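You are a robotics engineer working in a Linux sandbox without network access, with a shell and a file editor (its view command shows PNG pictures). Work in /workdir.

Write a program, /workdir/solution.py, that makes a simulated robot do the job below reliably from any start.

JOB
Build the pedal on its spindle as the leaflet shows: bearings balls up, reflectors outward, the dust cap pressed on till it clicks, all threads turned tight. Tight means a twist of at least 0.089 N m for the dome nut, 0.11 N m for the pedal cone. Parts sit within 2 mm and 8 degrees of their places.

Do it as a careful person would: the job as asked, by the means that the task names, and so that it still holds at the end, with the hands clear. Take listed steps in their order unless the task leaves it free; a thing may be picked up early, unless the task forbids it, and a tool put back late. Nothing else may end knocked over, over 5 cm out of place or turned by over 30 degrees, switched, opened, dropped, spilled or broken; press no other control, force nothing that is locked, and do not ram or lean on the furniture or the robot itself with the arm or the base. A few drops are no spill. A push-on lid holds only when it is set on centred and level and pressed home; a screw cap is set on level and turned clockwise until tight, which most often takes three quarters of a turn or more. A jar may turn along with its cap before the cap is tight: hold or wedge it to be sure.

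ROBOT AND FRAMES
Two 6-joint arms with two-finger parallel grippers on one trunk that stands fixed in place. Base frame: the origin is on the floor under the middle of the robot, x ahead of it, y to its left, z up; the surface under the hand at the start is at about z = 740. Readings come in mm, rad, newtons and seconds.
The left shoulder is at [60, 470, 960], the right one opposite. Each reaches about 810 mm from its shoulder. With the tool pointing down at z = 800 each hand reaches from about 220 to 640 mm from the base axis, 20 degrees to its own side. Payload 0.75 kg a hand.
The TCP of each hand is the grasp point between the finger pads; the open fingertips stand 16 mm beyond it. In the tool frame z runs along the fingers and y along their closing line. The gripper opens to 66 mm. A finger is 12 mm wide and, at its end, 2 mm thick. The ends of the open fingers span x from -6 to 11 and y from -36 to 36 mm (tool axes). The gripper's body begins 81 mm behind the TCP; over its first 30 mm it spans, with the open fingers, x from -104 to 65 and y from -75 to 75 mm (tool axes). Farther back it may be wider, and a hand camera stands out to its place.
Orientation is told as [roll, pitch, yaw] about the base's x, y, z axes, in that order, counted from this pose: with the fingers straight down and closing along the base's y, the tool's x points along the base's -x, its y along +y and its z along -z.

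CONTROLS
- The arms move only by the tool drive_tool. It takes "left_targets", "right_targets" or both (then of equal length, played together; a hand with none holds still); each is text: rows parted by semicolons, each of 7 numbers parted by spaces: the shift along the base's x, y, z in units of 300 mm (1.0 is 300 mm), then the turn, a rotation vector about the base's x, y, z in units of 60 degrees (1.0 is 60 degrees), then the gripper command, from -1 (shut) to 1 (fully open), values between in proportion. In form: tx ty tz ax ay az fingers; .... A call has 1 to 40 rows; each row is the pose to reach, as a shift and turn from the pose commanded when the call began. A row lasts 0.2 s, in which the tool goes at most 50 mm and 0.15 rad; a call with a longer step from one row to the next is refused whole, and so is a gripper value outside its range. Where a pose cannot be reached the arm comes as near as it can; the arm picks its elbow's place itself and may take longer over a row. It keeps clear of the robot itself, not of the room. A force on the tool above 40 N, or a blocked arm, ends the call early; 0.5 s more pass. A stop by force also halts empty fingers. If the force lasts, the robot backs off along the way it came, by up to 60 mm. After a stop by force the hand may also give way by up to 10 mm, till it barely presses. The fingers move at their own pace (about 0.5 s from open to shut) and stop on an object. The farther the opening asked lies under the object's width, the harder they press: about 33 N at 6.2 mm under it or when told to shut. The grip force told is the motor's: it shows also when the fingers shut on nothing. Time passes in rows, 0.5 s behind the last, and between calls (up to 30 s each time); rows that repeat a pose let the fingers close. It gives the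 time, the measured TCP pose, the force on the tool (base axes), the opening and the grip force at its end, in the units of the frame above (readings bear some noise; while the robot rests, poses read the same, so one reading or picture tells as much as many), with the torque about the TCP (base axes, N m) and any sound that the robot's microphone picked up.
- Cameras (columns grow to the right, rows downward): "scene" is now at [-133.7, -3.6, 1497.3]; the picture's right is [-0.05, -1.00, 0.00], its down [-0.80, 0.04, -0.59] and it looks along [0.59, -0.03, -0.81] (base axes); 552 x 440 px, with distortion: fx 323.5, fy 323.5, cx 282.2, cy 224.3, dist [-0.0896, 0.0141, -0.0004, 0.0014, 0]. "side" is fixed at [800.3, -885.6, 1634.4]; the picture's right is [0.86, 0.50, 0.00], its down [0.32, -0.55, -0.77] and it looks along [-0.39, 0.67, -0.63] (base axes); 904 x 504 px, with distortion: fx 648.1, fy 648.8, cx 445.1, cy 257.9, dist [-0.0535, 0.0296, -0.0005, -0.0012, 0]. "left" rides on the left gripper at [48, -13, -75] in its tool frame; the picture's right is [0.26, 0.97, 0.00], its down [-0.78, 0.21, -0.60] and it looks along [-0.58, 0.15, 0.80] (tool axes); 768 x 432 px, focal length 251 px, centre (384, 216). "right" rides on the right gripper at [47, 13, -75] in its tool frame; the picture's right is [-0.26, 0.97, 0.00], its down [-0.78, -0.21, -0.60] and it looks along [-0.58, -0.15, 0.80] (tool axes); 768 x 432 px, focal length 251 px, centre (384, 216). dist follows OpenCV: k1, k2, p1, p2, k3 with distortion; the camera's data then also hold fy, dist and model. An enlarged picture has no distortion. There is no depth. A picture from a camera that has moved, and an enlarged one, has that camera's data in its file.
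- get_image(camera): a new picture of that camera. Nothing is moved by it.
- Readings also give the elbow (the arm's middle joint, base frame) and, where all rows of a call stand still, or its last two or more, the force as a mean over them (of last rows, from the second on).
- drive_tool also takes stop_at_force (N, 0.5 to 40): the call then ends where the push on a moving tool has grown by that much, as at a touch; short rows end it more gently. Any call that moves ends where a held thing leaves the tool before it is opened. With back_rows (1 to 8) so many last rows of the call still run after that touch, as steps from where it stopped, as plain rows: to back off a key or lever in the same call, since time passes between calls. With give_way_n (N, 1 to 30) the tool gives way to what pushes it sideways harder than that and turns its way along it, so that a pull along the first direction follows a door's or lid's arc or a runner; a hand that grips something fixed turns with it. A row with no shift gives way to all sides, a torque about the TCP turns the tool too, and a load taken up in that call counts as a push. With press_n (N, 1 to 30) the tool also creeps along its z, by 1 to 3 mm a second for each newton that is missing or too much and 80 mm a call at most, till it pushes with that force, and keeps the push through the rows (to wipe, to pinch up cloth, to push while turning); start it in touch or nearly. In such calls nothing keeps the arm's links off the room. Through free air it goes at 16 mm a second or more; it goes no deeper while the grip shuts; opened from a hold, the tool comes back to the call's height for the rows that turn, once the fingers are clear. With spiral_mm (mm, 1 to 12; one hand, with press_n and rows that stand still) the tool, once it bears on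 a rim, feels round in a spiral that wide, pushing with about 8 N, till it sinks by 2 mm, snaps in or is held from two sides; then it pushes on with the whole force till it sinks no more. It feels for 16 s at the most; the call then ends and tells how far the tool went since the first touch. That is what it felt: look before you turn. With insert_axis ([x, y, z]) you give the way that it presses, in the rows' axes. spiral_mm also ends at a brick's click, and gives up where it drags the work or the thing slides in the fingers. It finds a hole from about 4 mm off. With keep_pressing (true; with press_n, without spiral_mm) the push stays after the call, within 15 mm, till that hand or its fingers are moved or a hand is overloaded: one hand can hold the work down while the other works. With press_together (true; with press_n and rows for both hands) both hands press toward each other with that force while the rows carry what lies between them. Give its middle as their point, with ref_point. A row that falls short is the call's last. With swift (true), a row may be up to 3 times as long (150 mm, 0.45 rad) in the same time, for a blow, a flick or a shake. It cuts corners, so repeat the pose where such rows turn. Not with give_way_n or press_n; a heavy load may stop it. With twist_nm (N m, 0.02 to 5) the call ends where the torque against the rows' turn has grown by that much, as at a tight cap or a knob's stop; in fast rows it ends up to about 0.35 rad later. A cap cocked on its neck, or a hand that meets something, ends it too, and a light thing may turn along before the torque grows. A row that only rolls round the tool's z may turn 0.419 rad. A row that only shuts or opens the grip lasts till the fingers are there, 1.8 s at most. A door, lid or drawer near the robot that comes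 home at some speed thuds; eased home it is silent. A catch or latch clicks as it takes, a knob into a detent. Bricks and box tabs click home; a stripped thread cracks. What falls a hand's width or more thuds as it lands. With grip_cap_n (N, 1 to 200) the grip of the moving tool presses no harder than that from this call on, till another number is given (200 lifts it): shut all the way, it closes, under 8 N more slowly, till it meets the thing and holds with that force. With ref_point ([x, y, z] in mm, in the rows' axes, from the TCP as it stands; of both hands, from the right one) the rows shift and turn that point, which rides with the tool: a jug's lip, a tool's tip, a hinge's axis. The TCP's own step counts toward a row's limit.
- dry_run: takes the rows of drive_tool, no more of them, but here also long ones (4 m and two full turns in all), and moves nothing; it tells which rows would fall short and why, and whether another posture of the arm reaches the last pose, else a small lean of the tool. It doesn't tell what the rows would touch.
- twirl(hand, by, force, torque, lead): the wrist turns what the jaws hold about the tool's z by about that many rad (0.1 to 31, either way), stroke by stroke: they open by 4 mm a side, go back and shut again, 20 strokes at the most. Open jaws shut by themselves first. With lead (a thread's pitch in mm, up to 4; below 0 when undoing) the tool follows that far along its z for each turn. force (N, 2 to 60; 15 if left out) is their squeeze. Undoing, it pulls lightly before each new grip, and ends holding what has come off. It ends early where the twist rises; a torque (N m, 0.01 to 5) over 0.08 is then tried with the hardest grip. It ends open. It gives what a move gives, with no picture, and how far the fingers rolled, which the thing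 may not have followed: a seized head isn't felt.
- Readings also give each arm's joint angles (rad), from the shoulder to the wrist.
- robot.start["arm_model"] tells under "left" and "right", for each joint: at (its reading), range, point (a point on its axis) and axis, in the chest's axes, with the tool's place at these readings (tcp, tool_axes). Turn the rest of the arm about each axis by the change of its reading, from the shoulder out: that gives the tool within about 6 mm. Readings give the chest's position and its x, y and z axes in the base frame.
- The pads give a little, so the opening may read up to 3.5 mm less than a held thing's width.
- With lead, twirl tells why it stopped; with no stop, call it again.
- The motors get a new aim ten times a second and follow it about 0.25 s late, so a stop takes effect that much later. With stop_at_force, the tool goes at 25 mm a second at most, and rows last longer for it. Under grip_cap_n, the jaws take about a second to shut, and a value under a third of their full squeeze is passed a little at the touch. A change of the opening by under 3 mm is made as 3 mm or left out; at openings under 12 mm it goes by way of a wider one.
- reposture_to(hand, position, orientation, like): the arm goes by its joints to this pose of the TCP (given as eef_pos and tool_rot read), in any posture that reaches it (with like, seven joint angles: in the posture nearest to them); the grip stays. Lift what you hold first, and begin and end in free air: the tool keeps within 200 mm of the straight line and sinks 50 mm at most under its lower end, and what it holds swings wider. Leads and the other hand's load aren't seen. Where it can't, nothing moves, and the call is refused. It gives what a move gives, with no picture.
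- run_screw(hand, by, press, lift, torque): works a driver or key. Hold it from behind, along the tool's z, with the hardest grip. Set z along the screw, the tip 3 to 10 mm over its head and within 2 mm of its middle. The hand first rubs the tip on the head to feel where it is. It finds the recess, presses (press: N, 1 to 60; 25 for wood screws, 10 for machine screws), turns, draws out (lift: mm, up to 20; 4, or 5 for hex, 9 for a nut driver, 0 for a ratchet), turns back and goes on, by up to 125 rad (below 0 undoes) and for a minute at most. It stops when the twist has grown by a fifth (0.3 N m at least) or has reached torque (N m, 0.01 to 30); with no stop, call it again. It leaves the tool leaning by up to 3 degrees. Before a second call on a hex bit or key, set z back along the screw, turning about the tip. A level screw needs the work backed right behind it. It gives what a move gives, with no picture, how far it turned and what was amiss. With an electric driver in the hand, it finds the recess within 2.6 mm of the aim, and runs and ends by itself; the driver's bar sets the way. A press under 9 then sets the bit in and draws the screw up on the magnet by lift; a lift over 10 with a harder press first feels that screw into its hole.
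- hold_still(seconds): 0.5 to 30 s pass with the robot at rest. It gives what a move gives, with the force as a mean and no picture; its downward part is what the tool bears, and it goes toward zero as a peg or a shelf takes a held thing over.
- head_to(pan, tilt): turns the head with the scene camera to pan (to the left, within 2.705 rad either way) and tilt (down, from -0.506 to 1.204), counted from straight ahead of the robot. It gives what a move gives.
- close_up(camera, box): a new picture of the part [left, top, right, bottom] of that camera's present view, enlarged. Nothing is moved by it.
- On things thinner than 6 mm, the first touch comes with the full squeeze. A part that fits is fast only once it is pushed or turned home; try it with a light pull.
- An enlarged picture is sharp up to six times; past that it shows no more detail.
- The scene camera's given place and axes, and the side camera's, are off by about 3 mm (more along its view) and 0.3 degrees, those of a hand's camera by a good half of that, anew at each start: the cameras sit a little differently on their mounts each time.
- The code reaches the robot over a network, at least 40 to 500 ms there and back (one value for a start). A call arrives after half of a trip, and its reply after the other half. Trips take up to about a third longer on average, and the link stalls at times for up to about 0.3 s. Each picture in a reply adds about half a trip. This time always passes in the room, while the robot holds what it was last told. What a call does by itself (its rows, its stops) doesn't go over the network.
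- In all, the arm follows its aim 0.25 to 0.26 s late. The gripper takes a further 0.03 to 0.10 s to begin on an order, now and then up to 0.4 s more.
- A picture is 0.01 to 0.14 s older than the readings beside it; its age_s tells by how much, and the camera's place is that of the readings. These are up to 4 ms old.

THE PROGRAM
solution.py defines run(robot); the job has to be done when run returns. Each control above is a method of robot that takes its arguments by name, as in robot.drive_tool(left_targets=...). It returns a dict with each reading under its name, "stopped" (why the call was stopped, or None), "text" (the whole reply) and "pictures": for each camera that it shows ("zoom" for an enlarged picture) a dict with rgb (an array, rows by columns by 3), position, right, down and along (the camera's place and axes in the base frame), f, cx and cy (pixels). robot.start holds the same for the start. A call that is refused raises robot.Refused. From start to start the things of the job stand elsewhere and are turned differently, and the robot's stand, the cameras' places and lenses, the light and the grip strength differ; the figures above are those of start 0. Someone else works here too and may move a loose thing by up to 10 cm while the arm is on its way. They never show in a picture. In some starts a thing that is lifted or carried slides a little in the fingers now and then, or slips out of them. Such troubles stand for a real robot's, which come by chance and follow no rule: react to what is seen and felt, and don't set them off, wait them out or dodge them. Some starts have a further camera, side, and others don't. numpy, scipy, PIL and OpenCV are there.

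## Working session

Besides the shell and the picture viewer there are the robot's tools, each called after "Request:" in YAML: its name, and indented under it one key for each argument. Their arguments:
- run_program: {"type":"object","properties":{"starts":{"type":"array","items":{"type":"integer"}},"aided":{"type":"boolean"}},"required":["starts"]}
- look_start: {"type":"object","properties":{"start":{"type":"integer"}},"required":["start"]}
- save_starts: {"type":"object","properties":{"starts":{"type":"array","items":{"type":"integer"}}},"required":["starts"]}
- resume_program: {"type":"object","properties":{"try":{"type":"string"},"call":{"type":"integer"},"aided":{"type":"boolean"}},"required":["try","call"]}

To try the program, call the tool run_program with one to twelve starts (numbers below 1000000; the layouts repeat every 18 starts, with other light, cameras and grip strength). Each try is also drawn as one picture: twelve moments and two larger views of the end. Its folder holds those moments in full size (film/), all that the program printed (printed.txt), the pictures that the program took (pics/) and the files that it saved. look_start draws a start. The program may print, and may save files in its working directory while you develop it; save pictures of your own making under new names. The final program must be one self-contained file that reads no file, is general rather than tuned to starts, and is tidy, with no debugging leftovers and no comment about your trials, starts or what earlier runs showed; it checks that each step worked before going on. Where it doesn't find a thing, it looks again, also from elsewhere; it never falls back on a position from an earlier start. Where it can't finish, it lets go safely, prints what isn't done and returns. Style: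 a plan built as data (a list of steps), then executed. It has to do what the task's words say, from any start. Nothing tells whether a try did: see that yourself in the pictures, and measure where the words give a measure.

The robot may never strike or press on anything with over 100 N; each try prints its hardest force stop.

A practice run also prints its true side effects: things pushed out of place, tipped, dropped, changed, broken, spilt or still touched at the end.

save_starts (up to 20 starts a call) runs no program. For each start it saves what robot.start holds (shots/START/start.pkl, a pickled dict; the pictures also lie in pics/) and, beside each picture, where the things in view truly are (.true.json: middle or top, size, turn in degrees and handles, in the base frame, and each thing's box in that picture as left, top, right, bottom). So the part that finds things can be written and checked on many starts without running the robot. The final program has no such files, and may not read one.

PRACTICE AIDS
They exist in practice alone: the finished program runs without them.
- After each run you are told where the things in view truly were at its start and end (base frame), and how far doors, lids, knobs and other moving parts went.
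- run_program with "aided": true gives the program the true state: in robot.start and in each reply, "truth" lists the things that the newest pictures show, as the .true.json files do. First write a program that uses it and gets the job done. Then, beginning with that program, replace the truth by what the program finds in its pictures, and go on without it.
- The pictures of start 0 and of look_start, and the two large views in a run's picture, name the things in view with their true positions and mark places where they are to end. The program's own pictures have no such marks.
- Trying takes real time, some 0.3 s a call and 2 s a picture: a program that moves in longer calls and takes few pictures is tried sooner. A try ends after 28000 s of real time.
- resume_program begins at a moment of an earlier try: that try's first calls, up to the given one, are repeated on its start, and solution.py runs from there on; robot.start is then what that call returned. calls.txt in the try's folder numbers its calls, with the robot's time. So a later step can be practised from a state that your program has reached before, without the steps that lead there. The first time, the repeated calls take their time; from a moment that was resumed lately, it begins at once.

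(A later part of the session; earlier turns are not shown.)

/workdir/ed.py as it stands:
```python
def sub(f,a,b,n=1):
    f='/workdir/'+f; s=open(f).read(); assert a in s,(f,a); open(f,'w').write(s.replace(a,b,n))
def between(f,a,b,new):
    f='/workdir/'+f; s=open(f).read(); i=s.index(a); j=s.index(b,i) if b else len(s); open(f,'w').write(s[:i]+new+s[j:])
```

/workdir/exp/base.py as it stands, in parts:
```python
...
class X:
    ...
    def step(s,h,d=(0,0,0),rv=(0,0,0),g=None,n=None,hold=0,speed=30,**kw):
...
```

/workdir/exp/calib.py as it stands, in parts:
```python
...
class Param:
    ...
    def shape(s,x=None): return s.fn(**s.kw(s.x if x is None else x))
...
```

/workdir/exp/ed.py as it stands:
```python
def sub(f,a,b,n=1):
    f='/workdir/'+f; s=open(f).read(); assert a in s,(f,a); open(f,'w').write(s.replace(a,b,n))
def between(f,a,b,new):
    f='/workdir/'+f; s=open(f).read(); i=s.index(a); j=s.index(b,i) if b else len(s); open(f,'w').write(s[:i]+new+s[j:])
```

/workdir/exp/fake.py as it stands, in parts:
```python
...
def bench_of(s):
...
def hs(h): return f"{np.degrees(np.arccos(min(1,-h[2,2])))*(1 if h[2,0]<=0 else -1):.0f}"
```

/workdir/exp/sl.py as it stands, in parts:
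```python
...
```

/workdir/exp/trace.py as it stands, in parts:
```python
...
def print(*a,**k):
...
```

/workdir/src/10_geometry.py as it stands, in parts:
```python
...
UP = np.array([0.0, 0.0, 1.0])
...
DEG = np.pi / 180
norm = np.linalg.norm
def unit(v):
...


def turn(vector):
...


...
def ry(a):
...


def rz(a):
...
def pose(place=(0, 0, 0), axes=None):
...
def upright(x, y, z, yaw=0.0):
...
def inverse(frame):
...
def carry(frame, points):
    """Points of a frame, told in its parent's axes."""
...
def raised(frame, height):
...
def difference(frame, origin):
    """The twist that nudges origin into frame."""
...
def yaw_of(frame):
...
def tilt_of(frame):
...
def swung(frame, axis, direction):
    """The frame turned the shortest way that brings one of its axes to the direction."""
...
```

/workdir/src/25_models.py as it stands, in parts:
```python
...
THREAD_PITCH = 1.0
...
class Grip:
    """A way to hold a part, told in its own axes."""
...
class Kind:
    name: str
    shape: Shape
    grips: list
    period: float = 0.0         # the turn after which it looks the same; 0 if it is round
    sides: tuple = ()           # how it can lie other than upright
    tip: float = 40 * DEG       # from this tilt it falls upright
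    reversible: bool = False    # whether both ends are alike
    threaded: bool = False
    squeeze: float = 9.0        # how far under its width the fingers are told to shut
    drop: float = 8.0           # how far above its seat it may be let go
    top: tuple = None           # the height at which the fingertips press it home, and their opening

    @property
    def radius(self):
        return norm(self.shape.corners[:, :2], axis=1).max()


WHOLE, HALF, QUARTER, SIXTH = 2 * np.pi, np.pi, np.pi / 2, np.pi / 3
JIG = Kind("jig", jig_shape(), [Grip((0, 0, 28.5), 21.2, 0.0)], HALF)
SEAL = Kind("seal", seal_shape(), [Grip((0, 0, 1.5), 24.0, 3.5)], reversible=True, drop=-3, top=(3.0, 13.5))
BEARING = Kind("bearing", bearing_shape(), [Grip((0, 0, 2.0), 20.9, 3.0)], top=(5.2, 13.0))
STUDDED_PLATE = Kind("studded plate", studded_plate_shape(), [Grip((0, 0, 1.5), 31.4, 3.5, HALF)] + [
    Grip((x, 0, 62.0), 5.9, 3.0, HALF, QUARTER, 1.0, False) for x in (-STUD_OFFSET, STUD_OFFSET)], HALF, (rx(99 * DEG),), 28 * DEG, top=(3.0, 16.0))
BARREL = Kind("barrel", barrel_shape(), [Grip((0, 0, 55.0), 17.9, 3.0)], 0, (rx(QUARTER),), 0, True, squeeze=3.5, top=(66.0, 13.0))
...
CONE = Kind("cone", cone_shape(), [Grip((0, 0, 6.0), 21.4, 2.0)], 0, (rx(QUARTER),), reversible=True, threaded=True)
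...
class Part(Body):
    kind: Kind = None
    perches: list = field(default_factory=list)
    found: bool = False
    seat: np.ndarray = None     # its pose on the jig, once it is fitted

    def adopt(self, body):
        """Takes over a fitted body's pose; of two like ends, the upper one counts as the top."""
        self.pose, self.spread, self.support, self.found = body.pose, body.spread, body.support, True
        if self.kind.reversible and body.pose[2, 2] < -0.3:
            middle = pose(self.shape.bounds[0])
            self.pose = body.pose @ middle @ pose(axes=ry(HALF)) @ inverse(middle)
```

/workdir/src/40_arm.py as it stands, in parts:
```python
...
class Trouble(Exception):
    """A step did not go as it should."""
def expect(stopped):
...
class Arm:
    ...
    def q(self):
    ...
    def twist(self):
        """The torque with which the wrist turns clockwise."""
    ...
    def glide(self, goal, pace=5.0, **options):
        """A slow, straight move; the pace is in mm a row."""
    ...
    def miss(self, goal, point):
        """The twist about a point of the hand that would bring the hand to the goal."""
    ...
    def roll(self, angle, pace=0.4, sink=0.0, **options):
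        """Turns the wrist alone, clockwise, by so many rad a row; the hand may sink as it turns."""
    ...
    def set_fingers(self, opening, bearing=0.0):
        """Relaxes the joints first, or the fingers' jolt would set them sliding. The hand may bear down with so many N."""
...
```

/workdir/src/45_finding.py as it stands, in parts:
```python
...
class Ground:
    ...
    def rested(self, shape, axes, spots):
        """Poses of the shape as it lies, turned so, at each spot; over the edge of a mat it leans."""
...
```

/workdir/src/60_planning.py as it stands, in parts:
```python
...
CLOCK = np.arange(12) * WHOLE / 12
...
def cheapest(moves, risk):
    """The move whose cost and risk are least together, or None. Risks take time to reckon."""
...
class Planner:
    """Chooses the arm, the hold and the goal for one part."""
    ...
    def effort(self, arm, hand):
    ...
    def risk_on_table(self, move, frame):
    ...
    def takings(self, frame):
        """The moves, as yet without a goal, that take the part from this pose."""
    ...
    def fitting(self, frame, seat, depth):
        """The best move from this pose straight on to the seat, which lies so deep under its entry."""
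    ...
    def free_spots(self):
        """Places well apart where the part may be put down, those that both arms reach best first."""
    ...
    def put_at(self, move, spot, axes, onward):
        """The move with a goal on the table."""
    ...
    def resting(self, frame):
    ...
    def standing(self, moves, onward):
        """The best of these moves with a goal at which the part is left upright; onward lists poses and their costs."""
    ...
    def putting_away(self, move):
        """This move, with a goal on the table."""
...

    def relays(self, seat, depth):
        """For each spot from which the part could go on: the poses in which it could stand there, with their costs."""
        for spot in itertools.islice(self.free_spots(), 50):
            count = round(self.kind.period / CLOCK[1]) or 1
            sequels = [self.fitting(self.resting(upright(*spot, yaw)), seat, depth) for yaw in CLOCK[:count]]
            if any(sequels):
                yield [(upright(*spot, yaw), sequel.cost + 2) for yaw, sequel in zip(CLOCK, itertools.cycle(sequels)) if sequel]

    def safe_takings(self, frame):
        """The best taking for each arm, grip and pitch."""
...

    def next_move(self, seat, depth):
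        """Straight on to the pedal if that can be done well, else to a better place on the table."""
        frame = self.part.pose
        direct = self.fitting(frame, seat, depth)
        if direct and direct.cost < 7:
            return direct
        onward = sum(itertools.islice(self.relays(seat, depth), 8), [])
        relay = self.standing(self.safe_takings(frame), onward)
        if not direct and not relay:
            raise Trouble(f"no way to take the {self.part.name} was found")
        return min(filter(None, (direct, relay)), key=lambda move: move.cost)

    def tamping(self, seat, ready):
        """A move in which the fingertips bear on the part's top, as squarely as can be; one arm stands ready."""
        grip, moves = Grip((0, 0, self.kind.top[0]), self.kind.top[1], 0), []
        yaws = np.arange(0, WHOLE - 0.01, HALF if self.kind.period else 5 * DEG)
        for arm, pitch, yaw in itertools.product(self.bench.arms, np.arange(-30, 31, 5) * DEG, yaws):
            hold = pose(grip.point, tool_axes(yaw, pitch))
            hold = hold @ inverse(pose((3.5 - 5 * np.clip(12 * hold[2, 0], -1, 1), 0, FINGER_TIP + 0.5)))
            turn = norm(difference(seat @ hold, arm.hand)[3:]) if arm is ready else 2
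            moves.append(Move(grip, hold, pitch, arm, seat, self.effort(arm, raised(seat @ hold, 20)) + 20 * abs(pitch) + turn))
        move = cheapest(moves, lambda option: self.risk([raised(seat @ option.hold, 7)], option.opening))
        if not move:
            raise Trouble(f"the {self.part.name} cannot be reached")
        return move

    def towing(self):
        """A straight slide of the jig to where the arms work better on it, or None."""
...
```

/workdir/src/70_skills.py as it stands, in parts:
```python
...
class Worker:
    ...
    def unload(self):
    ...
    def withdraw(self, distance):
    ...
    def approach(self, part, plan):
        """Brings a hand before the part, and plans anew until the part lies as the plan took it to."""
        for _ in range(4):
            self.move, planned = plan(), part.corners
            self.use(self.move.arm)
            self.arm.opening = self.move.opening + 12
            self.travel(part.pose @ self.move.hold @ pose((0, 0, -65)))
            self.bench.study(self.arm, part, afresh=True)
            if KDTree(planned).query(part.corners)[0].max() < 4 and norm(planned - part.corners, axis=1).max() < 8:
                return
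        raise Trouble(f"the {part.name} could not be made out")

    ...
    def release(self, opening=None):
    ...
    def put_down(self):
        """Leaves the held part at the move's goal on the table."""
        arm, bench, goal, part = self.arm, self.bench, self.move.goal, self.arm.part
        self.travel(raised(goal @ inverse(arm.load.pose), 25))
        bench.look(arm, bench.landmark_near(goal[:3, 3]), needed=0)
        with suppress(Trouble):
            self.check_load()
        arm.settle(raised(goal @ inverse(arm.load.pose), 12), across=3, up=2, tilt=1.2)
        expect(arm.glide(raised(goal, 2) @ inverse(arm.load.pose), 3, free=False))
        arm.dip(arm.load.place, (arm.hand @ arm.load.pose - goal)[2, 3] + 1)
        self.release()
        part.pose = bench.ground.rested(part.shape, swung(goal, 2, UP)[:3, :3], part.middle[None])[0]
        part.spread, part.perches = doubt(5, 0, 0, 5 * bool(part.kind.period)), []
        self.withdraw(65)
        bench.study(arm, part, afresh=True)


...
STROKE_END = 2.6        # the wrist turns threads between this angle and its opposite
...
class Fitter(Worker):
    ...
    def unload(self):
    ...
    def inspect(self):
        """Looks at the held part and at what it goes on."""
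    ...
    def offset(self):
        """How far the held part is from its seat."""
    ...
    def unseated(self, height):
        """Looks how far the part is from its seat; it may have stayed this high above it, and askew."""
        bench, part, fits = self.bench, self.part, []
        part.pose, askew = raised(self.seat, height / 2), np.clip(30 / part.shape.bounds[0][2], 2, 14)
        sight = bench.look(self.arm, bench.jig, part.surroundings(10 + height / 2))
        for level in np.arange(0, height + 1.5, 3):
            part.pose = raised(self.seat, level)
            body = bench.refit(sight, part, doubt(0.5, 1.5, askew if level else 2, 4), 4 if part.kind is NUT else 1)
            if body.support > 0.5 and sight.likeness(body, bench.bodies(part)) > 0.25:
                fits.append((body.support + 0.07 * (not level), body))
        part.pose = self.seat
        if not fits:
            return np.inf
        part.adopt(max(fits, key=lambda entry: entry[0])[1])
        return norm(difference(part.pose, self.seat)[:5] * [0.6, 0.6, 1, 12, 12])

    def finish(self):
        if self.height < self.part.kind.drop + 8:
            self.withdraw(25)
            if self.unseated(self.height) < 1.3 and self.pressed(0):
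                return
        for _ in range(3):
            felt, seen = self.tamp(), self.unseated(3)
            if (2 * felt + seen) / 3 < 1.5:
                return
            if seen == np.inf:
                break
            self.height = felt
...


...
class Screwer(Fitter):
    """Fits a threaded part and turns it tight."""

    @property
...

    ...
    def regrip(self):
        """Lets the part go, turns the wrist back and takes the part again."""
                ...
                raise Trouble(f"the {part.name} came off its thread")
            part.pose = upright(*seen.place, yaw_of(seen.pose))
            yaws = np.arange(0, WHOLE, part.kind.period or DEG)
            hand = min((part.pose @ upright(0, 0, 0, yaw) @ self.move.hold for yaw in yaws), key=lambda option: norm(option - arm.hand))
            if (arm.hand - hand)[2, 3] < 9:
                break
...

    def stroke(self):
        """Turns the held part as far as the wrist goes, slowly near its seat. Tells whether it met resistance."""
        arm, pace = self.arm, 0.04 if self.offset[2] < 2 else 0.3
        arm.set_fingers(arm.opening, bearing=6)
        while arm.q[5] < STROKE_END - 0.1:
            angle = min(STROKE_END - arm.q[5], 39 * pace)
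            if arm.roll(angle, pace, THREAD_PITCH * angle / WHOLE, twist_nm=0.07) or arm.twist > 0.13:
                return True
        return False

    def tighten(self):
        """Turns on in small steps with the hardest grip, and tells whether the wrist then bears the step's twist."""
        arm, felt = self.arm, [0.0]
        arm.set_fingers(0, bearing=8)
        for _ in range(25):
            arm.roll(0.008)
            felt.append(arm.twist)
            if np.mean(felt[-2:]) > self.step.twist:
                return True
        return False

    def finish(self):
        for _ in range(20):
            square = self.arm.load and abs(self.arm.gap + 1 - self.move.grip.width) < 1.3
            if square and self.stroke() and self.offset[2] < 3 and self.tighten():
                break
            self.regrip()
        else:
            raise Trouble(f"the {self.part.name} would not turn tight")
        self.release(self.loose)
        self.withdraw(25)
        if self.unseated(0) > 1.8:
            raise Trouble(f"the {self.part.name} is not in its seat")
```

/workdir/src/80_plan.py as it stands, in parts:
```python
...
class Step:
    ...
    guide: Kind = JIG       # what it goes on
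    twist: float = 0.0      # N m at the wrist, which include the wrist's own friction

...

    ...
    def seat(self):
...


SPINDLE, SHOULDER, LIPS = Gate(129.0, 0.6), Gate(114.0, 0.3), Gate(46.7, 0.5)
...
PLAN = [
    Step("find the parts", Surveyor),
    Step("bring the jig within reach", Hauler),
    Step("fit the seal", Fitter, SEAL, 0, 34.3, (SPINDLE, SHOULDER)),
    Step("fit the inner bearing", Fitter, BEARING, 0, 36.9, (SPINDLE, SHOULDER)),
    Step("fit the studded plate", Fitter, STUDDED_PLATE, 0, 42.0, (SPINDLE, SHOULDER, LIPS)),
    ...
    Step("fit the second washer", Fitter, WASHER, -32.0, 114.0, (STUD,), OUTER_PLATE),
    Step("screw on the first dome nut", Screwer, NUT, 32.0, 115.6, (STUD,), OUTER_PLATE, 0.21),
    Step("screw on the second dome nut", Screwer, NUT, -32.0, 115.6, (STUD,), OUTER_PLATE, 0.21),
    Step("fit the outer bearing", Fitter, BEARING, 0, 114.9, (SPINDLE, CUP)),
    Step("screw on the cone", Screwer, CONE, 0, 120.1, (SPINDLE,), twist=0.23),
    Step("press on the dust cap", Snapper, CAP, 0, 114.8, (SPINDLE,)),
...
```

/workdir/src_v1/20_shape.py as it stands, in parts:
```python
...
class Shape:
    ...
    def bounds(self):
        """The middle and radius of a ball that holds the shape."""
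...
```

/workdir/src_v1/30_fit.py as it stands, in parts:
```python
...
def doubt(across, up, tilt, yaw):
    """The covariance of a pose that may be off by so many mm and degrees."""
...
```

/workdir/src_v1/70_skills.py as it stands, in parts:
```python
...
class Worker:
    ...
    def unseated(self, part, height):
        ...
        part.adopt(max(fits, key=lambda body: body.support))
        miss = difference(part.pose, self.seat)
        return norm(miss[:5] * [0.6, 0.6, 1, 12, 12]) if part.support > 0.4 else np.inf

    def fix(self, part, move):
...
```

```bash
cd /workdir && for s in 1 2 3 4 5 7 11; do echo "--- $s"; awk '/===== 4 /,/===== 5 /' runs/039_start$s/say.txt | grep -E "PLAN|fingers .* [1-9][0-9].?.?N|inhand stud|TROUBLE|PUT|! " | awk '/inhand/{if(++n>1) next} !/inhand/{n=0} {print}' | cut -c1-135 | head -11; done; python3 exp/sl.py 039
```

```text
--- 1
[261] PLAN studded plate: left w31.4 pitch25 pick lean19 az-9 put lean25 az-55 at [361 -10 782] final=True cost 2.7 cpu 0.1
[275]   fingers 22.4 -> 30.4 26.2N [-0.4 -0.3 -0.5 0.2 0.0 0.0]
[277]   inhand studded plate 0.80 [0.3 -0.1 0.2 0.1 -0.4 -0.3] at [5.5 -0.1 13.1]
--- 2
[240] PLAN studded plate: left w31.4 pitch5 pick lean-10 az102 put lean5 az-112 at [316 -6 782] final=True cost 3.5 cpu 0.1
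[244] PLAN studded plate: left w31.4 pitch0 pick lean-18 az100 put lean0 az-112 at [316 -6 782] final=True cost 2.1 cpu 0.0
[258]   fingers 22.4 -> 30.4 27.2N [0.1 -0.1 1.2 -0.0 -0.0 -0.1]
[260]   inhand studded plate 0.75 [0.3 -0.1 -1.0 0.3 0.1 -0.1] at [3.5 -0.1 16.8]
[261]   ! drive_tool heard: thud | stopped in row 7 (left hand): the held thing left the tool; the commanded pose is now the measured o
[261] TROUBLE stopped in row 7 (left hand): the held thing left the tool; the commanded pose is now the measured one
[272] PLAN studded plate: left w5.9 pitch100 pick lean-5 az-127 put lean72 az-90 at [420 413 747] final=False cost 14.7 cpu 1.5
[276] TROUBLE no way to take the studded plate was found
[284] PLAN studded plate: left w5.9 pitch100 pick lean-4 az-128 put lean72 az-90 at [420 413 747] final=False cost 14.2 cpu 1.6
[288] TROUBLE no way to take the studded plate was found
[303] PLAN studded plate: left w5.9 pitch100 pick lean1 az-126 put lean72 az-90 at [420 413 747] final=False cost 14.3 cpu 1.9
--- 3
[223] PLAN studded plate: left w5.9 pitch-25 pick lean-25 az172 put lean-25 az-60 at [460 440 740] final=False cost 6.7 cpu 2.5
[229] PLAN studded plate: left w5.9 pitch-25 pick lean-24 az169 put lean-25 az-60 at [460 440 740] final=False cost 6.8 cpu 2.4
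[242]   fingers -3.1 -> 5.0 32.9N [0.3 0.3 0.4 -0.0 0.0 -0.0]
[244]   inhand studded plate 0.84 [0.4 -0.1 0.2 0.2 0.0 0.0] at [-25.7 31.9 69.2]
[253]   PUT [460 439 739] tilt 1 TRUE [117 441 40] tilt 0 yaw 31
[253] PLAN studded plate: left w5.9 pitch0 pick lean-1 az-60 put lean0 az-60 at [470 440 740] final=False cost 4.8 cpu 3.4
[264]   fingers -3.1 -> 5.0 33.0N [0.0 0.1 0.0 -0.0 0.0 -0.1]
[266]   inhand studded plate 0.77 [0.6 -0.0 0.3 0.1 0.1 0.0] at [4.3 32.0 74.4]
[275]   PUT [468 440 740] tilt 0 TRUE [125 442 40] tilt 0 yaw 31
[275] PLAN studded plate: left w31.4 pitch0 pick lean-0 az30 put lean0 az-1 at [344 -5 782] final=True cost 2.0 cpu 0.0
[288]   fingers 22.4 -> 30.5 28.6N [0.1 -0.0 0.4 0.1 -0.1 -0.0]
--- 4
[255] PLAN studded plate: left w31.4 pitch15 pick lean10 az-30 put lean15 az-27 at [335 8 782] final=True cost 1.6 cpu 0.1
[268]   fingers 22.4 -> 30.4 26.6N [0.0 0.0 0.2 0.0 -0.0 0.0]
[270]   inhand studded plate 0.75 [0.0 -0.1 0.8 0.1 -0.6 0.1] at [5.4 -0.1 14.8]
--- 5
[218] PLAN studded plate: left w31.4 pitch-5 pick lean5 az-134 put lean-5 az-22 at [419 93 782] final=True cost 1.2 cpu 0.1
[231]   fingers 22.4 -> 30.4 27.7N [-0.2 0.0 -0.0 -0.0 0.0 -0.0]
[233]   inhand studded plate 0.80 [0.1 -0.1 0.1 -0.0 0.2 0.0] at [3.0 -0.1 13.6]
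--- 7
[228] PLAN studded plate: left w5.9 pitch100 pick lean1 az10 put lean72 az-90 at [450 453 747] final=False cost 13.6 cpu 1.7
[232] PLAN studded plate: left w5.9 pitch100 pick lean1 az10 put lean72 az-90 at [450 453 747] final=False cost 14.0 cpu 1.7
[246]   fingers -3.1 -> 4.9 32.6N [-0.3 0.8 -0.1 0.2 0.2 0.1]
[248]   inhand studded plate 0.69 [0.5 -0.0 -0.0 -1.3 0.2 0.2] at [63.3 -32.0 1.3]
[258]   PUT [450 446 739] tilt 0 TRUE [157 453 40] tilt 0 yaw -75
[258] PLAN studded plate: left w5.9 pitch0 pick lean0 az-83 put lean0 az30 at [450 440 740] final=False cost 4.5 cpu 3.6
[261] PLAN studded plate: left w31.4 pitch-5 pick lean-5 az0 put lean-5 az-107 at [296 1 782] final=True cost 1.1 cpu 0.0
[272]   fingers 22.4 -> 30.6 28.4N [0.1 0.3 -0.2 0.0 0.0 0.2]
[274]   inhand studded plate 0.67 [-0.2 -0.0 0.7 0.1 -0.1 0.4] at [2.8 -0.0 17.8]
--- 11
[160] PLAN studded plate: left w31.4 pitch-5 pick lean-5 az-95 put lean-5 az-10 at [330 55 782] final=True cost 1.3 cpu 0.1
[172]   fingers 22.4 -> 30.6 26.4N [-0.5 0.0 -0.1 0.0 0.2 0.0]
[174]   inhand studded plate 0.73 [-0.1 -0.1 0.7 0.1 -0.1 -0.2] at [2.5 -0.1 17.8]
039_start1 
   101 seal      pick -0.4 -0.2 (-2 1) z13.1 | trav -0.0 -0.1 (-0 -0)
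   178 bearing   pick -0.0 -0.1 (0 0) z14.7 | trav -0.1 0.2 (0 -0)
   277 studded p pick 0.3 0.2 (0 -0) z13.1 | trav -0.1 0.2 (-0 -0)
   349 barrel    pick -0.6 0.2 (0 -0) z67.2 | trav -0.0 0.1 (-0 0)
   404 tread blo pick 0.0 1.1 (1 0) z63.8 | trav -0.0 0.1 (0 0)
   442 tread blo pick 0.4 0.2 (-0 0) z68.0 | trav -0.1 0.2 (-0 0)
   502 reflector pick -0.1 0.2 (1 -0) z65.1 | trav 0.8 -0.0 (-0 1)
   574 reflector pick 0.6 0.0 (1 -0) z63.8 | trav 0.1 -0.3 (0 -0)
   718 outer pla pick 0.3 0.2 (0 -0) z13.7 | trav 0.0 0.1 (0 -0)
   776 washer    pick 0.0 -0.1 (0 -1) z13.8 | trav -0.0 0.1 (-0 -0)
   822 washer    pick 0.1 -0.0 (0 -1) z13.1 | trav 0.1 -0.1 (0 0)
   856 dome nut  pick -0.2 -0.2 (0 -0) z18.2 | trav 0.0 -0.3 (-0 0)
   975 dome nut  pick 0.2 -0.2 (-0 0) z19.2 | trav -0.1 0.2 (0 -0)
   1473 bearing   pick 0.8 -0.2 (-0 0) z14.3 | trav 0.1 -0.1 (0 0)
   1520 cone      pick 0.3 0.3 (-0 -0) z19.4 | trav -0.1 0.0 (-0 -0)
   1624 dust cap  pick -0.6 -0.6 (0 0) z21.2 | trav -0.0 0.0 (0 -0)
039_start11 
   43 seal      pick 0.3 -0.3 (2 1) z13.7 | trav 0.0 0.0 (0 0)
   99 bearing   pick 0.3 -0.1 (0 1) z14.1 | trav -0.1 -0.4 (1 -4) ***
   174 studded p pick -0.1 0.7 (0 -0) z17.8 | trav -0.0 0.1 (-0 0)
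   232 barrel    pick -0.1 -0.6 (0 -0) z66.8 | trav 0.0 -0.3 (-0 -0)
   289 tread blo pick 0.4 1.2 (1 0) z68.3 | trav -1.4 0.7 (-1 -1) ***
   335 tread blo pick 0.4 0.6 (0 -0) z67.7 | trav -0.0 0.1 (0 -0)
   401 reflector pick -0.2 0.1 (-0 -0) z62.0 | trav -0.1 0.1 (-0 -0)
   434 reflector pick -0.7 0.1 (-0 -0) z59.2 | trav -0.0 -0.0 (-0 0)
   547 outer pla pick 0.1 0.5 (0 -0) z13.5 | trav -0.1 0.2 (0 -0)
   590 washer    pick -0.0 -0.1 (0 -0) z14.5 | trav -0.1 0.2 (0 -0)
   635 washer    pick -0.2 0.1 (-0 -0) z13.4 | trav 0.0 0.0 (-0 -0)
   690 dome nut  pick 0.1 -0.1 (-0 -0) z19.1 | trav -0.0 0.1 (0 0)
   716 dome nut  pick 0.9 0.1 (0 0) z17.1 | trav 0.1 -0.2 (-0 -0)
   864 dome nut  pick 0.0 0.4 (0 0) z20.1 | trav -0.0 0.1 (0 0)
   895 dome nut  pick -0.1 0.1 (0 0) z17.8 | trav 0.0 -0.1 (-0 0)
   1128 bearing   pick -0.1 -0.5 (0 1) z14.7 | trav -0.1 -0.3 (1 -3)
   1191 cone      pick 0.1 -0.2 (1 2) z17.2 | trav 0.1 -0.0 (0 1)
   1220 cone      pick -0.0 0.3 (-0 -1) z18.9 | trav 0.0 0.0 (0 0)
   1360 dust cap  pick 0.1 -0.2 (0 0) z20.5 | trav 0.0 -0.0 (0 0)
039_start13 
   93 seal      pick -0.7 0.1 (-2 1) z14.2 | trav -0.1 0.2 (-0 -0)
039_start2 
   100 seal      pick -0.7 0.0 (4 0) z13.5 | trav -0.0 0.1 (0 -0)
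   172 bearing   pick -0.4 0.1 (0 0) z14.4 | trav -0.0 0.2 (-0 1)
   260 studded p pick 0.3 -1.0 (0 0) z16.8
039_start3 
   70 seal      pick -1.6 -0.1 (3 1) z13.2 | trav -0.1 0.3 (0 -0)
   146 bearing   pick -0.2 0.1 (0 0) z14.4 | trav -0.1 0.2 (-0 0)
   244 studded p pick 0.4 0.2 (0 0) z69.2 | trav -0.1 0.1 (0 -0)
   266 studded p pick 0.6 0.3 (0 0) z74.4 | trav 0.0 0.0 (0 0)
   314 studded p pick -0.5 0.3 (-0 -0) z17.4 | trav -0.0 -0.0 (0 -0)
   379 barrel    pick -0.6 0.4 (0 -0) z66.3 | trav 0.0 0.2 (0 0)
   428 tread blo pick -0.5 1.0 (1 0) z67.4 | trav -0.0 -0.0 (0 -0)
   487 tread blo pick -0.9 0.4 (0 0) z67.7 | trav -1.6 1.6 (-0 -2) ***
   529 reflector pick -0.4 0.1 (-0 -0) z65.9 | trav -0.0 0.4 (0 0)
   597 reflector pick -0.7 -0.3 (1 -1) z63.4 | trav -0.0 0.3 (0 0) | trav 1.5 0.2 (-1 2) ***
   1013 outer pla pick -0.0 0.5 (0 0) z14.6 | trav -0.1 0.3 (1 -0)
   1059 washer    pick -0.1 -0.2 (0 -0) z13.9 | trav 0.9 0.9 (1 0) ***
   1125 washer    pick 0.1 0.1 (1 -0) z15.1 | trav 0.0 -0.1 (-0 0)
   1167 dome nut  pick 0.0 0.0 (-0 -0) z19.4 | trav 0.1 -0.2 (-0 0)
   1359 dome nut  pick -0.5 -0.1 (0 -0) z18.7 | trav 0.0 -0.1 (0 0)
   1528 bearing   pick 0.6 0.1 (0 0) z13.9 | trav -0.0 0.1 (-0 0)
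   1578 cone      pick -0.7 0.8 (1 -1) z19.1 | trav -0.2 0.2 (0 -1)
   1678 dust cap  pick 0.1 0.1 (0 0) z21.7 | trav 0.0 -0.0 (0 0)
039_start4 
   75 seal      pick -0.4 0.1 (-2 1) z14.2 | trav -0.0 0.1 (-0 -0)
   137 bearing   pick -0.2 0.2 (0 0) z14.1 | trav -0.0 -0.5 (1 -3)
   270 studded p pick 0.0 0.8 (0 -1) z14.8 | trav 0.0 0.2 (-0 -0)
   339 barrel    pick -0.2 0.7 (1 0) z68.0 | trav -0.0 -0.4 (-0 -0)
   421 tread blo pick 0.7 0.4 (-1 1) z67.9 | trav 0.0 -0.1 (-0 -0)
   483 tread blo pick 0.1 0.2 (-1 0) z66.7 | trav 0.0 0.1 (0 0)
   527 reflector pick -0.6 0.6 (0 -0) z64.9 | trav -0.1 -0.0 (-0 -0)
   653 reflector pick -0.3 0.1 (-0 -0) z64.9 | trav 0.2 -0.4 (-0 -0)
   728 outer pla pick 0.1 0.2 (0 -0) z14.6 | trav 0.0 0.1 (-0 -0)
   781 washer    pick -0.0 -0.0 (0 0) z13.1 | trav -0.0 0.1 (0 0)
   823 washer    pick 0.4 0.1 (0 0) z13.4 | trav -0.1 0.1 (-1 -0)
   876 dome nut  pick -0.3 0.4 (-1 -0) z19.7 | trav -0.1 0.2 (0 1)
   1086 dome nut  pick -0.1 0.5 (-0 -0) z19.8 | trav -0.1 0.4 (0 1)
   1537 bearing   pick -0.5 0.1 (0 -0) z14.7 | trav -0.1 0.3 (-1 1)
   1599 cone      pick -0.8 0.1 (-1 -0) z17.6 | trav -0.2 0.4 (-1 0)
   1625 cone      pick 0.0 0.6 (-0 -0) z19.8 | trav -0.1 0.1 (-0 0)
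   1721 dust cap  pick 0.1 0.3 (-0 0) z22.8 | trav -0.0 0.0 (-0 0)
039_start5 
   52 seal      pick 0.1 0.5 (1 1) z14.9 | trav -0.0 0.1 (0 -0)
   99 bearing   pick -0.4 -0.4 (0 -1) z14.0 | trav 0.1 -0.1 (-0 0)
   233 studded p pick 0.1 0.1 (-0 0) z13.6 | trav -0.0 0.2 (-0 -0)
   305 barrel    pick 0.5 0.2 (-0 0) z67.3 | trav 0.0 -0.2 (0 -0)
   384 tread blo pick -1.0 0.9 (1 0) z68.4 | trav -0.0 0.3 (-0 0)
   421 tread blo pick -0.2 1.5 (1 0) z68.4 | trav -0.0 0.0 (-0 -0)
   480 reflector pick -1.0 0.6 (-0 -1) z64.9 | trav -0.2 0.2 (-0 -0)
   509 reflector pick 0.1 0.7 (-1 0) z66.9 | trav -0.0 0.1 (-0 0)
   612 reflector pick -1.4 0.7 (-0 -1) z65.9 | trav -0.1 0.2 (0 0)
   646 reflector pick -0.0 0.1 (-1 -0) z65.6 | trav 0.1 -0.0 (0 0)
   718 outer pla pick -0.0 0.1 (0 0) z14.4 | trav 0.0 0.1 (0 -0)
   757 washer    pick 0.0 -0.2 (0 0) z13.9 | trav -0.3 0.4 (0 0)
   816 washer    pick 0.6 0.2 (0 0) z14.9 | trav -0.3 0.5 (0 0)
   873 dome nut  pick -0.1 -0.0 (0 -0) z19.9 | trav -0.0 0.1 (-0 0)
   909 dome nut  pick -0.4 0.1 (0 0) z19.8 | trav 0.1 -0.4 (0 -0)
   1073 dome nut  pick -1.1 -0.3 (-0 0) z18.7 | trav -0.0 -0.0 (0 -0)
   1100 dome nut  pick -0.4 -0.0 (0 0) z18.3 | trav 0.1 -0.2 (-0 0)
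   1211 bearing   pick 1.1 0.2 (-0 0) z14.6 | trav -0.0 0.2 (0 0)
   1289 cone      pick 0.7 0.1 (0 0) z12.7 | trav -0.0 -0.0 (0 0)
   1317 cone      pick -0.6 -1.1 (0 -0) z19.4 | trav -0.2 0.3 (1 -1)
039_start7 
   83 seal      pick 0.2 0.3 (2 1) z13.1 | trav -0.0 0.2 (0 0)
   135 bearing   pick 0.1 0.2 (-0 0) z15.6 | trav -0.1 0.2 (-0 0)
   248 studded p pick 0.5 -0.0 (-1 0) z1.3 | trav 0.2 0.6 (1 -1)
   274 studded p pick -0.2 0.7 (0 -0) z17.8 | trav 0.0 -0.4 (-0 -0)
   340 barrel    pick -0.1 0.8 (-0 -0) z67.9 | trav -0.0 0.1 (0 -0)
   400 tread blo pick 0.3 1.1 (2 0) z67.5 | trav -1.4 0.9 (-1 -1) ***
   441 tread blo pick -0.1 1.1 (-1 0) z67.5 | trav -0.1 -0.0 (0 -0)
   497 reflector pick -0.9 0.2 (0 -1) z65.4 | trav 0.1 -0.1 (-0 0)
   590 reflector pick -1.0 0.3 (-1 -1) z66.4 | trav -0.1 0.2 (-0 0)
   683 outer pla pick -0.2 0.8 (0 0) z14.5 | trav -0.0 0.2 (0 -0)
   731 washer    pick 0.7 0.3 (0 -0) z13.8 | trav -0.2 0.3 (0 -0)
   777 washer    pick -0.0 0.1 (0 0) z14.7 | trav -0.3 0.4 (-0 0)
   829 dome nut  pick -0.5 -0.2 (-0 0) z20.0 | trav 0.2 -0.6 (0 -0)
   973 dome nut  pick -0.2 0.3 (-0 -0) z19.1 | trav 0.1 -0.2 (0 0)
   1283 bearing   pick -0.0 -0.2 (-0 1) z13.3 | trav 0.0 0.1 (-0 0)
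   1338 cone      pick 0.1 0.0 (0 -0) z18.5 | trav -0.2 0.2 (-0 -0)
   1415 dust cap  pick 0.3 -0.3 (0 0) z22.6 | trav -0.0 0.0 (-0 -0)
```

```bash
cd /workdir && python3 - <<'EOF'
from ed import *
f='src/25_models.py'
sub(f,"""[Grip((0, 0, 1.5), 31.4, 3.5, HALF)] + [
    Grip((x, 0, 62.0), 5.9, 3.0, HALF, QUARTER, 1.0, False) for x""","""[Grip((0, 0, 1.5), 31.4, 3.5, HALF, cost=3.0)] + [
    Grip((x, 0, 62.0), 5.9, 3.0, HALF, QUARTER) for x""")
sub(f,"""    threaded: bool = False
""","""    threaded: bool = False
    tight: bool = False         # whether it must be pressed home
""")
sub(f,"20.9, 3.0)], top=(5.2, 13.0))","20.9, 3.0)], tight=True, top=(5.2, 13.0))")
sub(f,"    reversible: bool = False    # whether both ends are alike","    reversible: bool = False    # whether both ends look alike")
between(f,"    seat: np.ndarray = None     # its pose",None,'''    seat: np.ndarray = None     # its pose on the jig, once it is fitted
    inverted: bool = False      # whether the end that counts as its top has proved to be its bottom

    def swap_ends(self):
        middle = pose(self.shape.bounds[0])
        self.pose = self.pose @ middle @ pose(axes=ry(HALF)) @ inverse(middle)

    def adopt(self, body):
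        """Takes over a fitted body's pose. Of two like ends the upper one counts as the top, else the one that did."""
        top = UP if abs(body.pose[2, 2]) > 0.3 else self.pose[:3, 2]
        self.pose, self.spread, self.support, self.found = body.pose, body.spread, body.support, True
        if self.kind.reversible and body.pose[:3, 2] @ top < 0:
            self.swap_ends()


''')
f='src/60_planning.py'
sub(f,'''    def next_move(self, seat, depth):
        """Straight on to the pedal if that can be done well, else to a better place on the table."""
        frame = self.part.pose
''','''    def tipping(self):
        """A move that stands the part on its rim, where the same move can be made once more."""
        frames, options = [self.resting(upright(*spot, yaw)) for spot in itertools.islice(self.free_spots(), 25) for yaw in CLOCK], {}
        for move, frame, tilt in itertools.product(self.safe_takings(self.part.pose), frames, (QUARTER, 82 * DEG)):
            axes = turn(np.copysign(tilt, move.pitch) * (frame @ move.hold)[:3, 1]) @ frame[:3, :3]
            if abs(move.pitch) > 0.5:
                options[self.put_at(move, frame[:3, 3], axes, self.effort(move.arm, frame @ move.hold) + 10 * (QUARTER - tilt))] = frame
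        move = cheapest(options, lambda option: self.risk_on_table(option, option.goal) + self.risk_on_table(option, options[option]))
        if not move:
            raise Trouble(f"no way to turn the {self.part.name} over was found")
        return move

    def next_move(self, seat, depth):
        """Straight on to the pedal if that can be done well, else to a better place on the table."""
        if self.part.inverted:
            return self.tipping()
        frame = self.part.pose
''')
f='src/70_skills.py'
sub(f,'''        part.pose = bench.ground.rested(part.shape, swung(goal, 2, UP)[:3, :3], part.middle[None])[0]
        part.spread, part.perches = doubt(5, 0, 0, 5 * bool(part.kind.period)), []
''','''        on_rim = tilt_of(goal) > 1.2
        axes = swung(goal, 2, unit(goal[:3, 2] * (1, 1, 0)) if on_rim else UP)[:3, :3]
        part.pose = bench.ground.rested(part.shape, axes, part.middle[None])[0]
        part.spread, part.perches = doubt(5, 0, 0, 5 * bool(part.kind.period or on_rim)), []
        if on_rim:
            part.swap_ends()
            part.inverted = False
''')
sub(f,"""        for _ in range(4):
            self.approach(part, lambda: Planner""","""        for _ in range(5):
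            self.approach(part, lambda: Planner""")
sub(f,"        if self.height < self.part.kind.drop + 8:","        if self.height < self.part.kind.drop + 8 and not self.part.kind.tight:")
sub(f,'''        return norm(difference(part.pose, self.seat)[:5] * [0.6, 0.6, 1, 12, 12])
''','''        miss = difference(part.pose, self.seat)
        return norm(miss[:5] * [0.6, 0.6, 1 if miss[2] > 0 else 0.5, 12, 12])
''')
between(f,"    def stroke(self):",None,'''    def stroke(self):
        """Turns the held part as far as the wrist goes, slowly and firmly near its seat. Tells whether it met resistance."""
        arm, start, resisted = self.arm, self.arm.q[5], False
        pace, limit, opening = (0.04, 0.12, 0) if self.offset[2] < 2 else (0.3, 0.07, arm.opening)
        arm.set_fingers(opening, bearing=6)
        while arm.q[5] < STROKE_END - 0.1 and not resisted:
            angle = min(STROKE_END - arm.q[5], 39 * pace)
            resisted = arm.roll(angle, pace, THREAD_PITCH * angle / WHOLE, twist_nm=limit) or arm.twist > limit + 0.07
        self.turns += (arm.q[5] - start) / WHOLE
        return resisted

    def tighten(self):
        """Turns on in small steps with the hardest grip, and tells whether the wrist then bears the step's twist."""
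        arm, felt = self.arm, [0.1]
        arm.set_fingers(0, bearing=6)
        while len(felt) < 15 and self.gripping:
            arm.roll(np.clip(0.2 * (self.step.twist - felt[-1]), 0.012, 0.035))
            felt.append(arm.twist)
            if np.mean(felt[-2:]) > self.step.twist:
                return True
        return False

    def turn_home(self):
        """Turns the part until it has borne the twist in two grips running. Tells whether it did."""
        self.turns, borne = 0.0, 0
        for _ in range(24):
            if self.arm.load and abs(self.arm.gap + 1 - self.move.grip.width) < 1.3:
                borne = borne + 1 if (borne or self.stroke()) and self.offset[2] < 3 and self.tighten() else 0
            if borne == 2 or self.turns > self.step.turns + 1.7 and not borne:
                break
            self.regrip()
        return borne == 2

    def finish(self):
        part = self.part
        if not self.turn_home():
            self.regrip()
            expect(self.arm.glide(raised(self.arm.hand, 25), 3, free=False))
            self.inspect()
            if part.kind.reversible and self.carrying:
                part.inverted = True
                self.unload()
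            raise Trouble(f"the {part.name} did not take on its thread")
        self.release(self.loose)
        self.withdraw(25)
        if self.unseated(0) > 1.8:
            raise Trouble(f"the {part.name} is not in its seat")


''')
sub(f,'''    """Fits a threaded part and turns it tight."""
''','''    """Fits a threaded part and turns it tight. One whose ends look alike may take only the other way up."""

    turns = 0.0
''')
f='src/80_plan.py'
sub(f,"    twist: float = 0.0      # N m at the wrist, which include the wrist's own friction","    turns: float = 0.0      # of its thread\n    twist: float = 0.0      # N m at the wrist, which include the wrist's friction and that of the hand's side load")
sub(f,"OUTER_PLATE, 0.21)","OUTER_PLATE, 6.5, 0.28)",2)
sub(f,"(SPINDLE,), twist=0.23)","(SPINDLE,), JIG, 4.2, 0.28)")
EOF
cat exp/p2.py | head -40; cat exp/aid.py | head -40
```

```text
from fake import *
for s in map(int,sys.argv[1:]):
    b=bench_of(s); t=time.time(); o=[]
    for k in range(4):
        m=Planner(b,b.jig).towing()
        if not m: break
        b.jig.pose=m.goal; o.append(m.goal[:2,3].round())
    for step in PLAN[2:]:
        part=next(p for p in b.parts if p.kind is step.kind and p.seat is None); e=['|'+part.name[:4]]
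        for k in range(3):
            try: m=Planner(b,part).next_move(b.jig.pose@step.seat,step.depth)
            except Trouble: e.append('NONE'); m=None; break
            e.append(f"{m.arm.name[0]}{hs(part.pose@m.hold)}>{hs(m.goal@m.hold)}({m.cost:.0f})"+('' if m.final else f't{tilt_of(m.goal)/DEG:.0f}')+('w' if m.grip.cost else ''))
            if m.final: break
            part.pose=b.ground.rested(part.shape,swung(m.goal,2,UP)[:3,:3],m.goal[None,:3,3])[0]
        if not m or k or m.cost>3: o+=e
        part.seat=step.seat; part.pose=b.jig.pose@step.seat
    print(s,*o,round(time.time()-t,1),flush=True)
import glob,json
K=np.array([1,1,1,57.3,57.3,57.3])
def aided_bench(robot):
    b=Bench(robot); T={}
    for f in glob.glob(f'/workdir/shots/{START%18}/pics/*.true.json'):
        for t in json.load(open(f))['things']: T[t['name']]=upright(*t['centre'][:2],749,t['yaw']*DEG)
    b.mats=[Body(large_mat_shape(),T['outer end plate']@pose((66,45,0))),Body(small_mat_shape(),T['blue seal']@pose((92,62,0)))]; b.jig=Body(jig_shape(),raised(T['pedal spindle'],-9))
    for a in b.arms: a.park()
    b.lens=Picture(robot.start['pictures']['scene'])
    rescene(b,[b.jig,*b.mats],1)
    return b
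def rescene(b,bodies,sp):
    pics=[enlarged(b.robot,'scene',b.lens,carry(inverse(b.lens.told)@m.pose,m.shape.corners*[1.3,1.3,1.1])) for m in bodies]
    s=Sight(pics,getattr(b,'scene',pics[0].told))
    if not hasattr(b,'scene'):
        s.spread=doubt(3,4,.3,.3); say('scene',settle_on(s,bodies,s)); b.scene=s.pose; s.spread=None
    for m in bodies:
        m.spread=doubt(sp,0,0,sp*.5); p=m.pose; say('land',settle_on(s,[m],m),difference(m.pose,p)*K,m.place,yaw_of(m.pose)/DEG); m.spread=None
def ball(p,r): return np.array(p)+r*np.vstack([np.eye(3),-np.eye(3)])
```

```bash
cd /workdir && python3 - <<'EOF'
from ed import *
f='src/70_skills.py'
between(f,"    def finish(self):\n        part = self.part\n        if not self.turn_home()","        self.release(self.loose)\n        self.withdraw(25)",'''    def take_off(self):
        """Lifts off a part that found no thread, and leaves it on the table to be turned over."""
        self.regrip()
        expect(self.arm.glide(raised(self.arm.hand, 25), 3, free=False))
        self.inspect()
        self.part.inverted = self.carrying
        self.unload()

    def finish(self):
        part = self.part
        if not self.turn_home():
            if part.kind.reversible and self.offset[2] < 3:
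                self.take_off()
            raise Trouble(f"the {part.name} would not turn tight")
''')
sub(f,'''            part.pose = upright(*seen.place, yaw_of(seen.pose))
            yaws = np.arange(0, WHOLE, part.kind.period or DEG)
            hand = min((part.pose @ upright(0, 0, 0, yaw) @ self.move.hold for yaw in yaws), key=lambda option: norm(option - arm.hand))
''','''            alike = (upright(*seen.place, yaw_of(seen.pose) + yaw) for yaw in np.arange(0, WHOLE, part.kind.period or DEG))
            part.pose = min(alike, key=lambda frame: norm(frame @ self.move.hold - arm.hand))
            hand = part.pose @ self.move.hold
''')
EOF
cat > exp/p3.py <<'EOF'
from fake import *
for s in map(int,sys.argv[1:]):
    b=bench_of(s); t=time.time(); o=[]
    for k in range(4):
        m=Planner(b,b.jig).towing()
        if not m: break
        b.jig.pose=m.goal
    for step in PLAN[2:]:
        part=next(p for p in b.parts if p.kind is step.kind and p.seat is None); e=['|'+part.name[:4]]
        def go():
          for k in range(5):
            try: m=Planner(b,part).next_move(b.jig.pose@step.seat,step.depth)
            except Trouble: e.append('NONE'); return
            e.append(f"{m.arm.name[0]}{m.grip.width:.0f}:{hs(part.pose@m.hold)}>{hs(m.goal@m.hold)}({m.cost:.0f})"+('' if m.final else f't{tilt_of(m.goal)/DEG:.0f}'))
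            if m.final: return m
            rim=tilt_of(m.goal)>1.2
            part.pose=b.ground.rested(part.shape,swung(m.goal,2,unit(m.goal[:3,2]*(1,1,0)) if rim else UP)[:3,:3],carry(m.goal,part.shape.bounds[0])[None])[0]
            if rim: part.swap_ends(); part.inverted=False
        if step.kind is STUDDED_PLATE: go(); o+=e
        if step.kind is CONE:
            m=go(); part.pose=Planner(b,part).putting_away(m).goal; part.inverted=True; e[1:]=[]; go(); o+=e
        part.seat=step.seat; part.pose=b.jig.pose@step.seat
    print(s,*o,round(time.time()-t,1),flush=True)
EOF
cd exp; export OPENBLAS_NUM_THREADS=1; (python3 p3.py 0 1 2 3 4 5 6 7 8 > /tmp/a.txt 2>&1 &  python3 p3.py 9 10 11 12 13 14 15 16 17 > /tmp/b.txt 2>&1; wait);  cat /tmp/a.txt /tmp/b.txt | tail -30
```

```text
0 |stud l6:-0>0(1) |cone NONE 2.4
Traceback (most recent call last):
  File "/workdir/exp/p3.py", line 21, in <module>
    m=go(); part.pose=Planner(b,part).putting_away(m).goal; part.inverted=True; e[1:]=[]; go(); o+=e
                      ~~~~~~~~~~~~~~~~~~~~~~~~~~~~^^^
  File "/workdir/src/60_planning.py", line 175, in putting_away
    move = self.standing([replace(move, cost=0)], [(upright(*spot, yaw), 0) for spot in spots for yaw in CLOCK])
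                          ~~~~~~~^^^^^^^^^^^^^^
TypeError: replace() should be called on dataclass instances
9 |stud l6:-31>-35(4) |cone r21:-40>42(10)t82 r21:20>-30(6)t40 r21:-0>-0(0) 5.7
10 |stud l6:-10>5(0) |cone r21:-30>52(8)t82 r21:-30>20(6)t40 r21:0>0(0) 3.6
11 |stud l6:-0>-0(0) |cone r21:-30>52(8)t82 r21:20>-30(6)t40 l21:0>0(0) 4.9
12 |stud l6:0>0(0) |cone r21:-40>42(8)t82 r21:-30>20(6)t40 r21:0>-0(-0) 3.4
13 |stud l6:7>5(1) |cone NONE 2.0
14 |stud l6:13>5(1) |cone r21:-30>52(9)t82 r21:20>-30(6)t40 r21:-0>0(0) 3.2
15 |stud l6:-25>52(8)t28 l6:0>-0(0) |cone NONE 2.8
16 |stud l6:5>5(0) |cone NONE 2.6
17 |stud l6:15>15(1) |cone r21:-30>52(9)t82 r21:20>-30(6)t40 r21:-0>0(0) 3.9
```

```bash
cd /workdir && python3 - <<'EOF'
from ed import *
f='src/60_planning.py'
between(f,"    def relays(self","    def tamping(self",'''    def relays(self, deed):
        """For each spot from which the deed could be done: the poses in which the part could stand there, with their costs."""
        for spot in itertools.islice(self.free_spots(), 50):
            count = round(self.kind.period / CLOCK[1]) or 1
            sequels = [deed(self.resting(upright(*spot, yaw))) for yaw in CLOCK[:count]]
            if any(sequels):
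                yield [(upright(*spot, yaw), sequel.cost + 2) for yaw, sequel in zip(CLOCK, itertools.cycle(sequels)) if sequel]

    def safe_takings(self, frame):
        """The best taking for each arm, grip and pitch."""
        groups = {}
        for move in self.takings(frame):
            groups.setdefault((move.arm, move.grip, move.pitch), []).append(move)
        return list(filter(None, (cheapest(group, lambda move: self.risk_on_table(move, frame)) for group in groups.values())))

    def tipping(self, frame):
        """The best move that stands the part on its rim where it is."""
        options = []
        for move, tilt, yaw in itertools.product(self.safe_takings(frame), (QUARTER, 82 * DEG), CLOCK):
            axes = rz(yaw) @ turn(np.copysign(tilt, move.pitch) * move.hold[:3, 1])
            options.append(self.put_at(move, frame[:3, 3], axes, 10 * (QUARTER - tilt)))
        return cheapest(options, lambda move: self.risk_on_table(move, move.goal))

    def next_move(self, seat, depth):
        """Straight on to the pedal, or over on its rim if it is inverted; unless another place serves better for that."""
        def deed(frame):
            return self.tipping(frame) if self.part.inverted else self.fitting(frame, seat, depth)

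        direct = deed(self.part.pose)
        if direct and direct.cost < 7 + 6 * self.part.inverted:
            return direct
        relay = self.standing(self.safe_takings(self.part.pose), sum(itertools.islice(self.relays(deed), 8), []))
        if not direct and not relay:
            raise Trouble(f"no way to take the {self.part.name} was found")
        return min(filter(None, (direct, relay)), key=lambda move: move.cost)

''')
EOF
sed -i 's/m=go(); part.pose=/m=go()\n            if not m: o+=e; continue\n            part.pose=/' exp/p3.py
cd exp; export OPENBLAS_NUM_THREADS=1; (python3 p3.py 0 1 2 3 4 5 6 7 8 > /tmp/a.txt 2>&1 &  python3 p3.py 9 10 11 12 13 14 15 16 17 > /tmp/b.txt 2>&1; wait);  cat /tmp/a.txt /tmp/b.txt | tail -30; cat fake.py
```

```text
0 |stud l6:-0>0(1) |cone r21:-40>42(7)t82 r21:10>-40(8)t40 r21:0>-0(1) 2.5
1 |stud l31:24>30(7) |cone NONE 2.5
2 |stud l6:14>5(0) |cone r21:50>-40(6)t90 r21:20>-30(6)t40 r21:0>-0(0) 3.6
3 |stud l6:-25>-25(3) |cone r21:-40>42(7)t82 r21:10>-40(7)t40 r21:-0>1(0) 2.3
4 |stud l6:6>-0(0) |cone r21:40>-42(6)t82 r21:20>-30(7)t40 r21:-0>-0(0) 4.6
5 |stud l6:-7>0(0) |cone l21:-40>42(7)t82 l21:-25>30(6)t40 l21:0>-0(0) 5.5
6 |stud l6:5>5(0) |cone r21:-40>42(7)t82 r21:20>-30(6)t40 r21:0>0(0) 4.1
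7 |stud l6:1>72(12)t28 l6:-0>-0(0) |cone r21:-40>42(7)t82 r21:10>-40(9)t40 r21:-0>0(0) 3.0
8 |stud l6:-8>-0(0) |cone r21:-40>42(7)t82 r21:20>-30(6)t40 r21:0>0(0) 1.8
9 |stud l6:-31>-35(4) |cone r21:-40>42(7)t82 r21:25>-30(6)t40 r21:0>-0(0) 4.5
10 |stud l6:-10>5(0) |cone r21:50>-40(6)t90 r21:20>-30(6)t40 r21:0>0(0) 2.5
11 |stud l6:-0>-0(0) |cone r21:50>-32(9)t82 l21:20>-30(8)t40 l21:0>0(0) 3.1
12 |stud l6:0>0(0) |cone r21:-40>42(6)t82 r21:20>-30(6)t40 r21:0>-0(-0) 2.3
13 |stud l6:7>5(1) |cone r21:-40>50(6)t90 r21:20>-30(6)t40 r21:0>0(0) 2.7
14 |stud l6:13>5(1) |cone r21:50>-32(7)t82 r21:20>-30(6)t40 r21:0>0(0) 2.1
15 |stud l6:-25>52(8)t28 l6:0>-0(0) |cone l21:-40>42(7)t82 l21:10>-40(8)t40 l21:-0>-0(1) 3.8
16 |stud l6:5>5(0) |cone r21:-40>42(7)t82 r21:10>-40(7)t40 r21:0>0(0) 2.1
17 |stud l6:15>15(1) |cone r21:-40>50(6)t90 r21:10>-40(6)t40 r21:0>0(0) 2.6
"offline bench from the survey logs"
from d3 import *
class FakeRobot:
    def __init__(s,L): s.start={**L[0],'pictures':{k:pic(L[0],k) for k in L[0]['pics']}}
KINDS={k.name:k for k in (SEAL,BEARING,STUDDED_PLATE,BARREL,BLOCK,REFLECTOR,OUTER_PLATE,WASHER,NUT,CONE,CAP)}
def bench_of(s):
    L,C,Z,B=landmarks(s); b=Bench(FakeRobot(L)); b.ground=Ground(B[:2]); b.jig=Part(JIG.shape,B[2].pose,name='jig',kind=JIG); b.furniture.append(B[3]); b.head=C
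    b.parts=[Part(KINDS[n].shape,P,name=n,kind=KINDS[n],found=True) for n,P in pickle.load(open(f'/workdir/cache/parts{s}.pkl','rb'))]
    b.foreign=KDTree(Finder(Sight([Picture(pic(L[4]))],C),b.ground,b.bodies(*b.furniture)).foreign()); return b
def hs(h): return f"{np.degrees(np.arccos(min(1,-h[2,2])))*(1 if h[2,0]<=0 else -1):.0f}"
```

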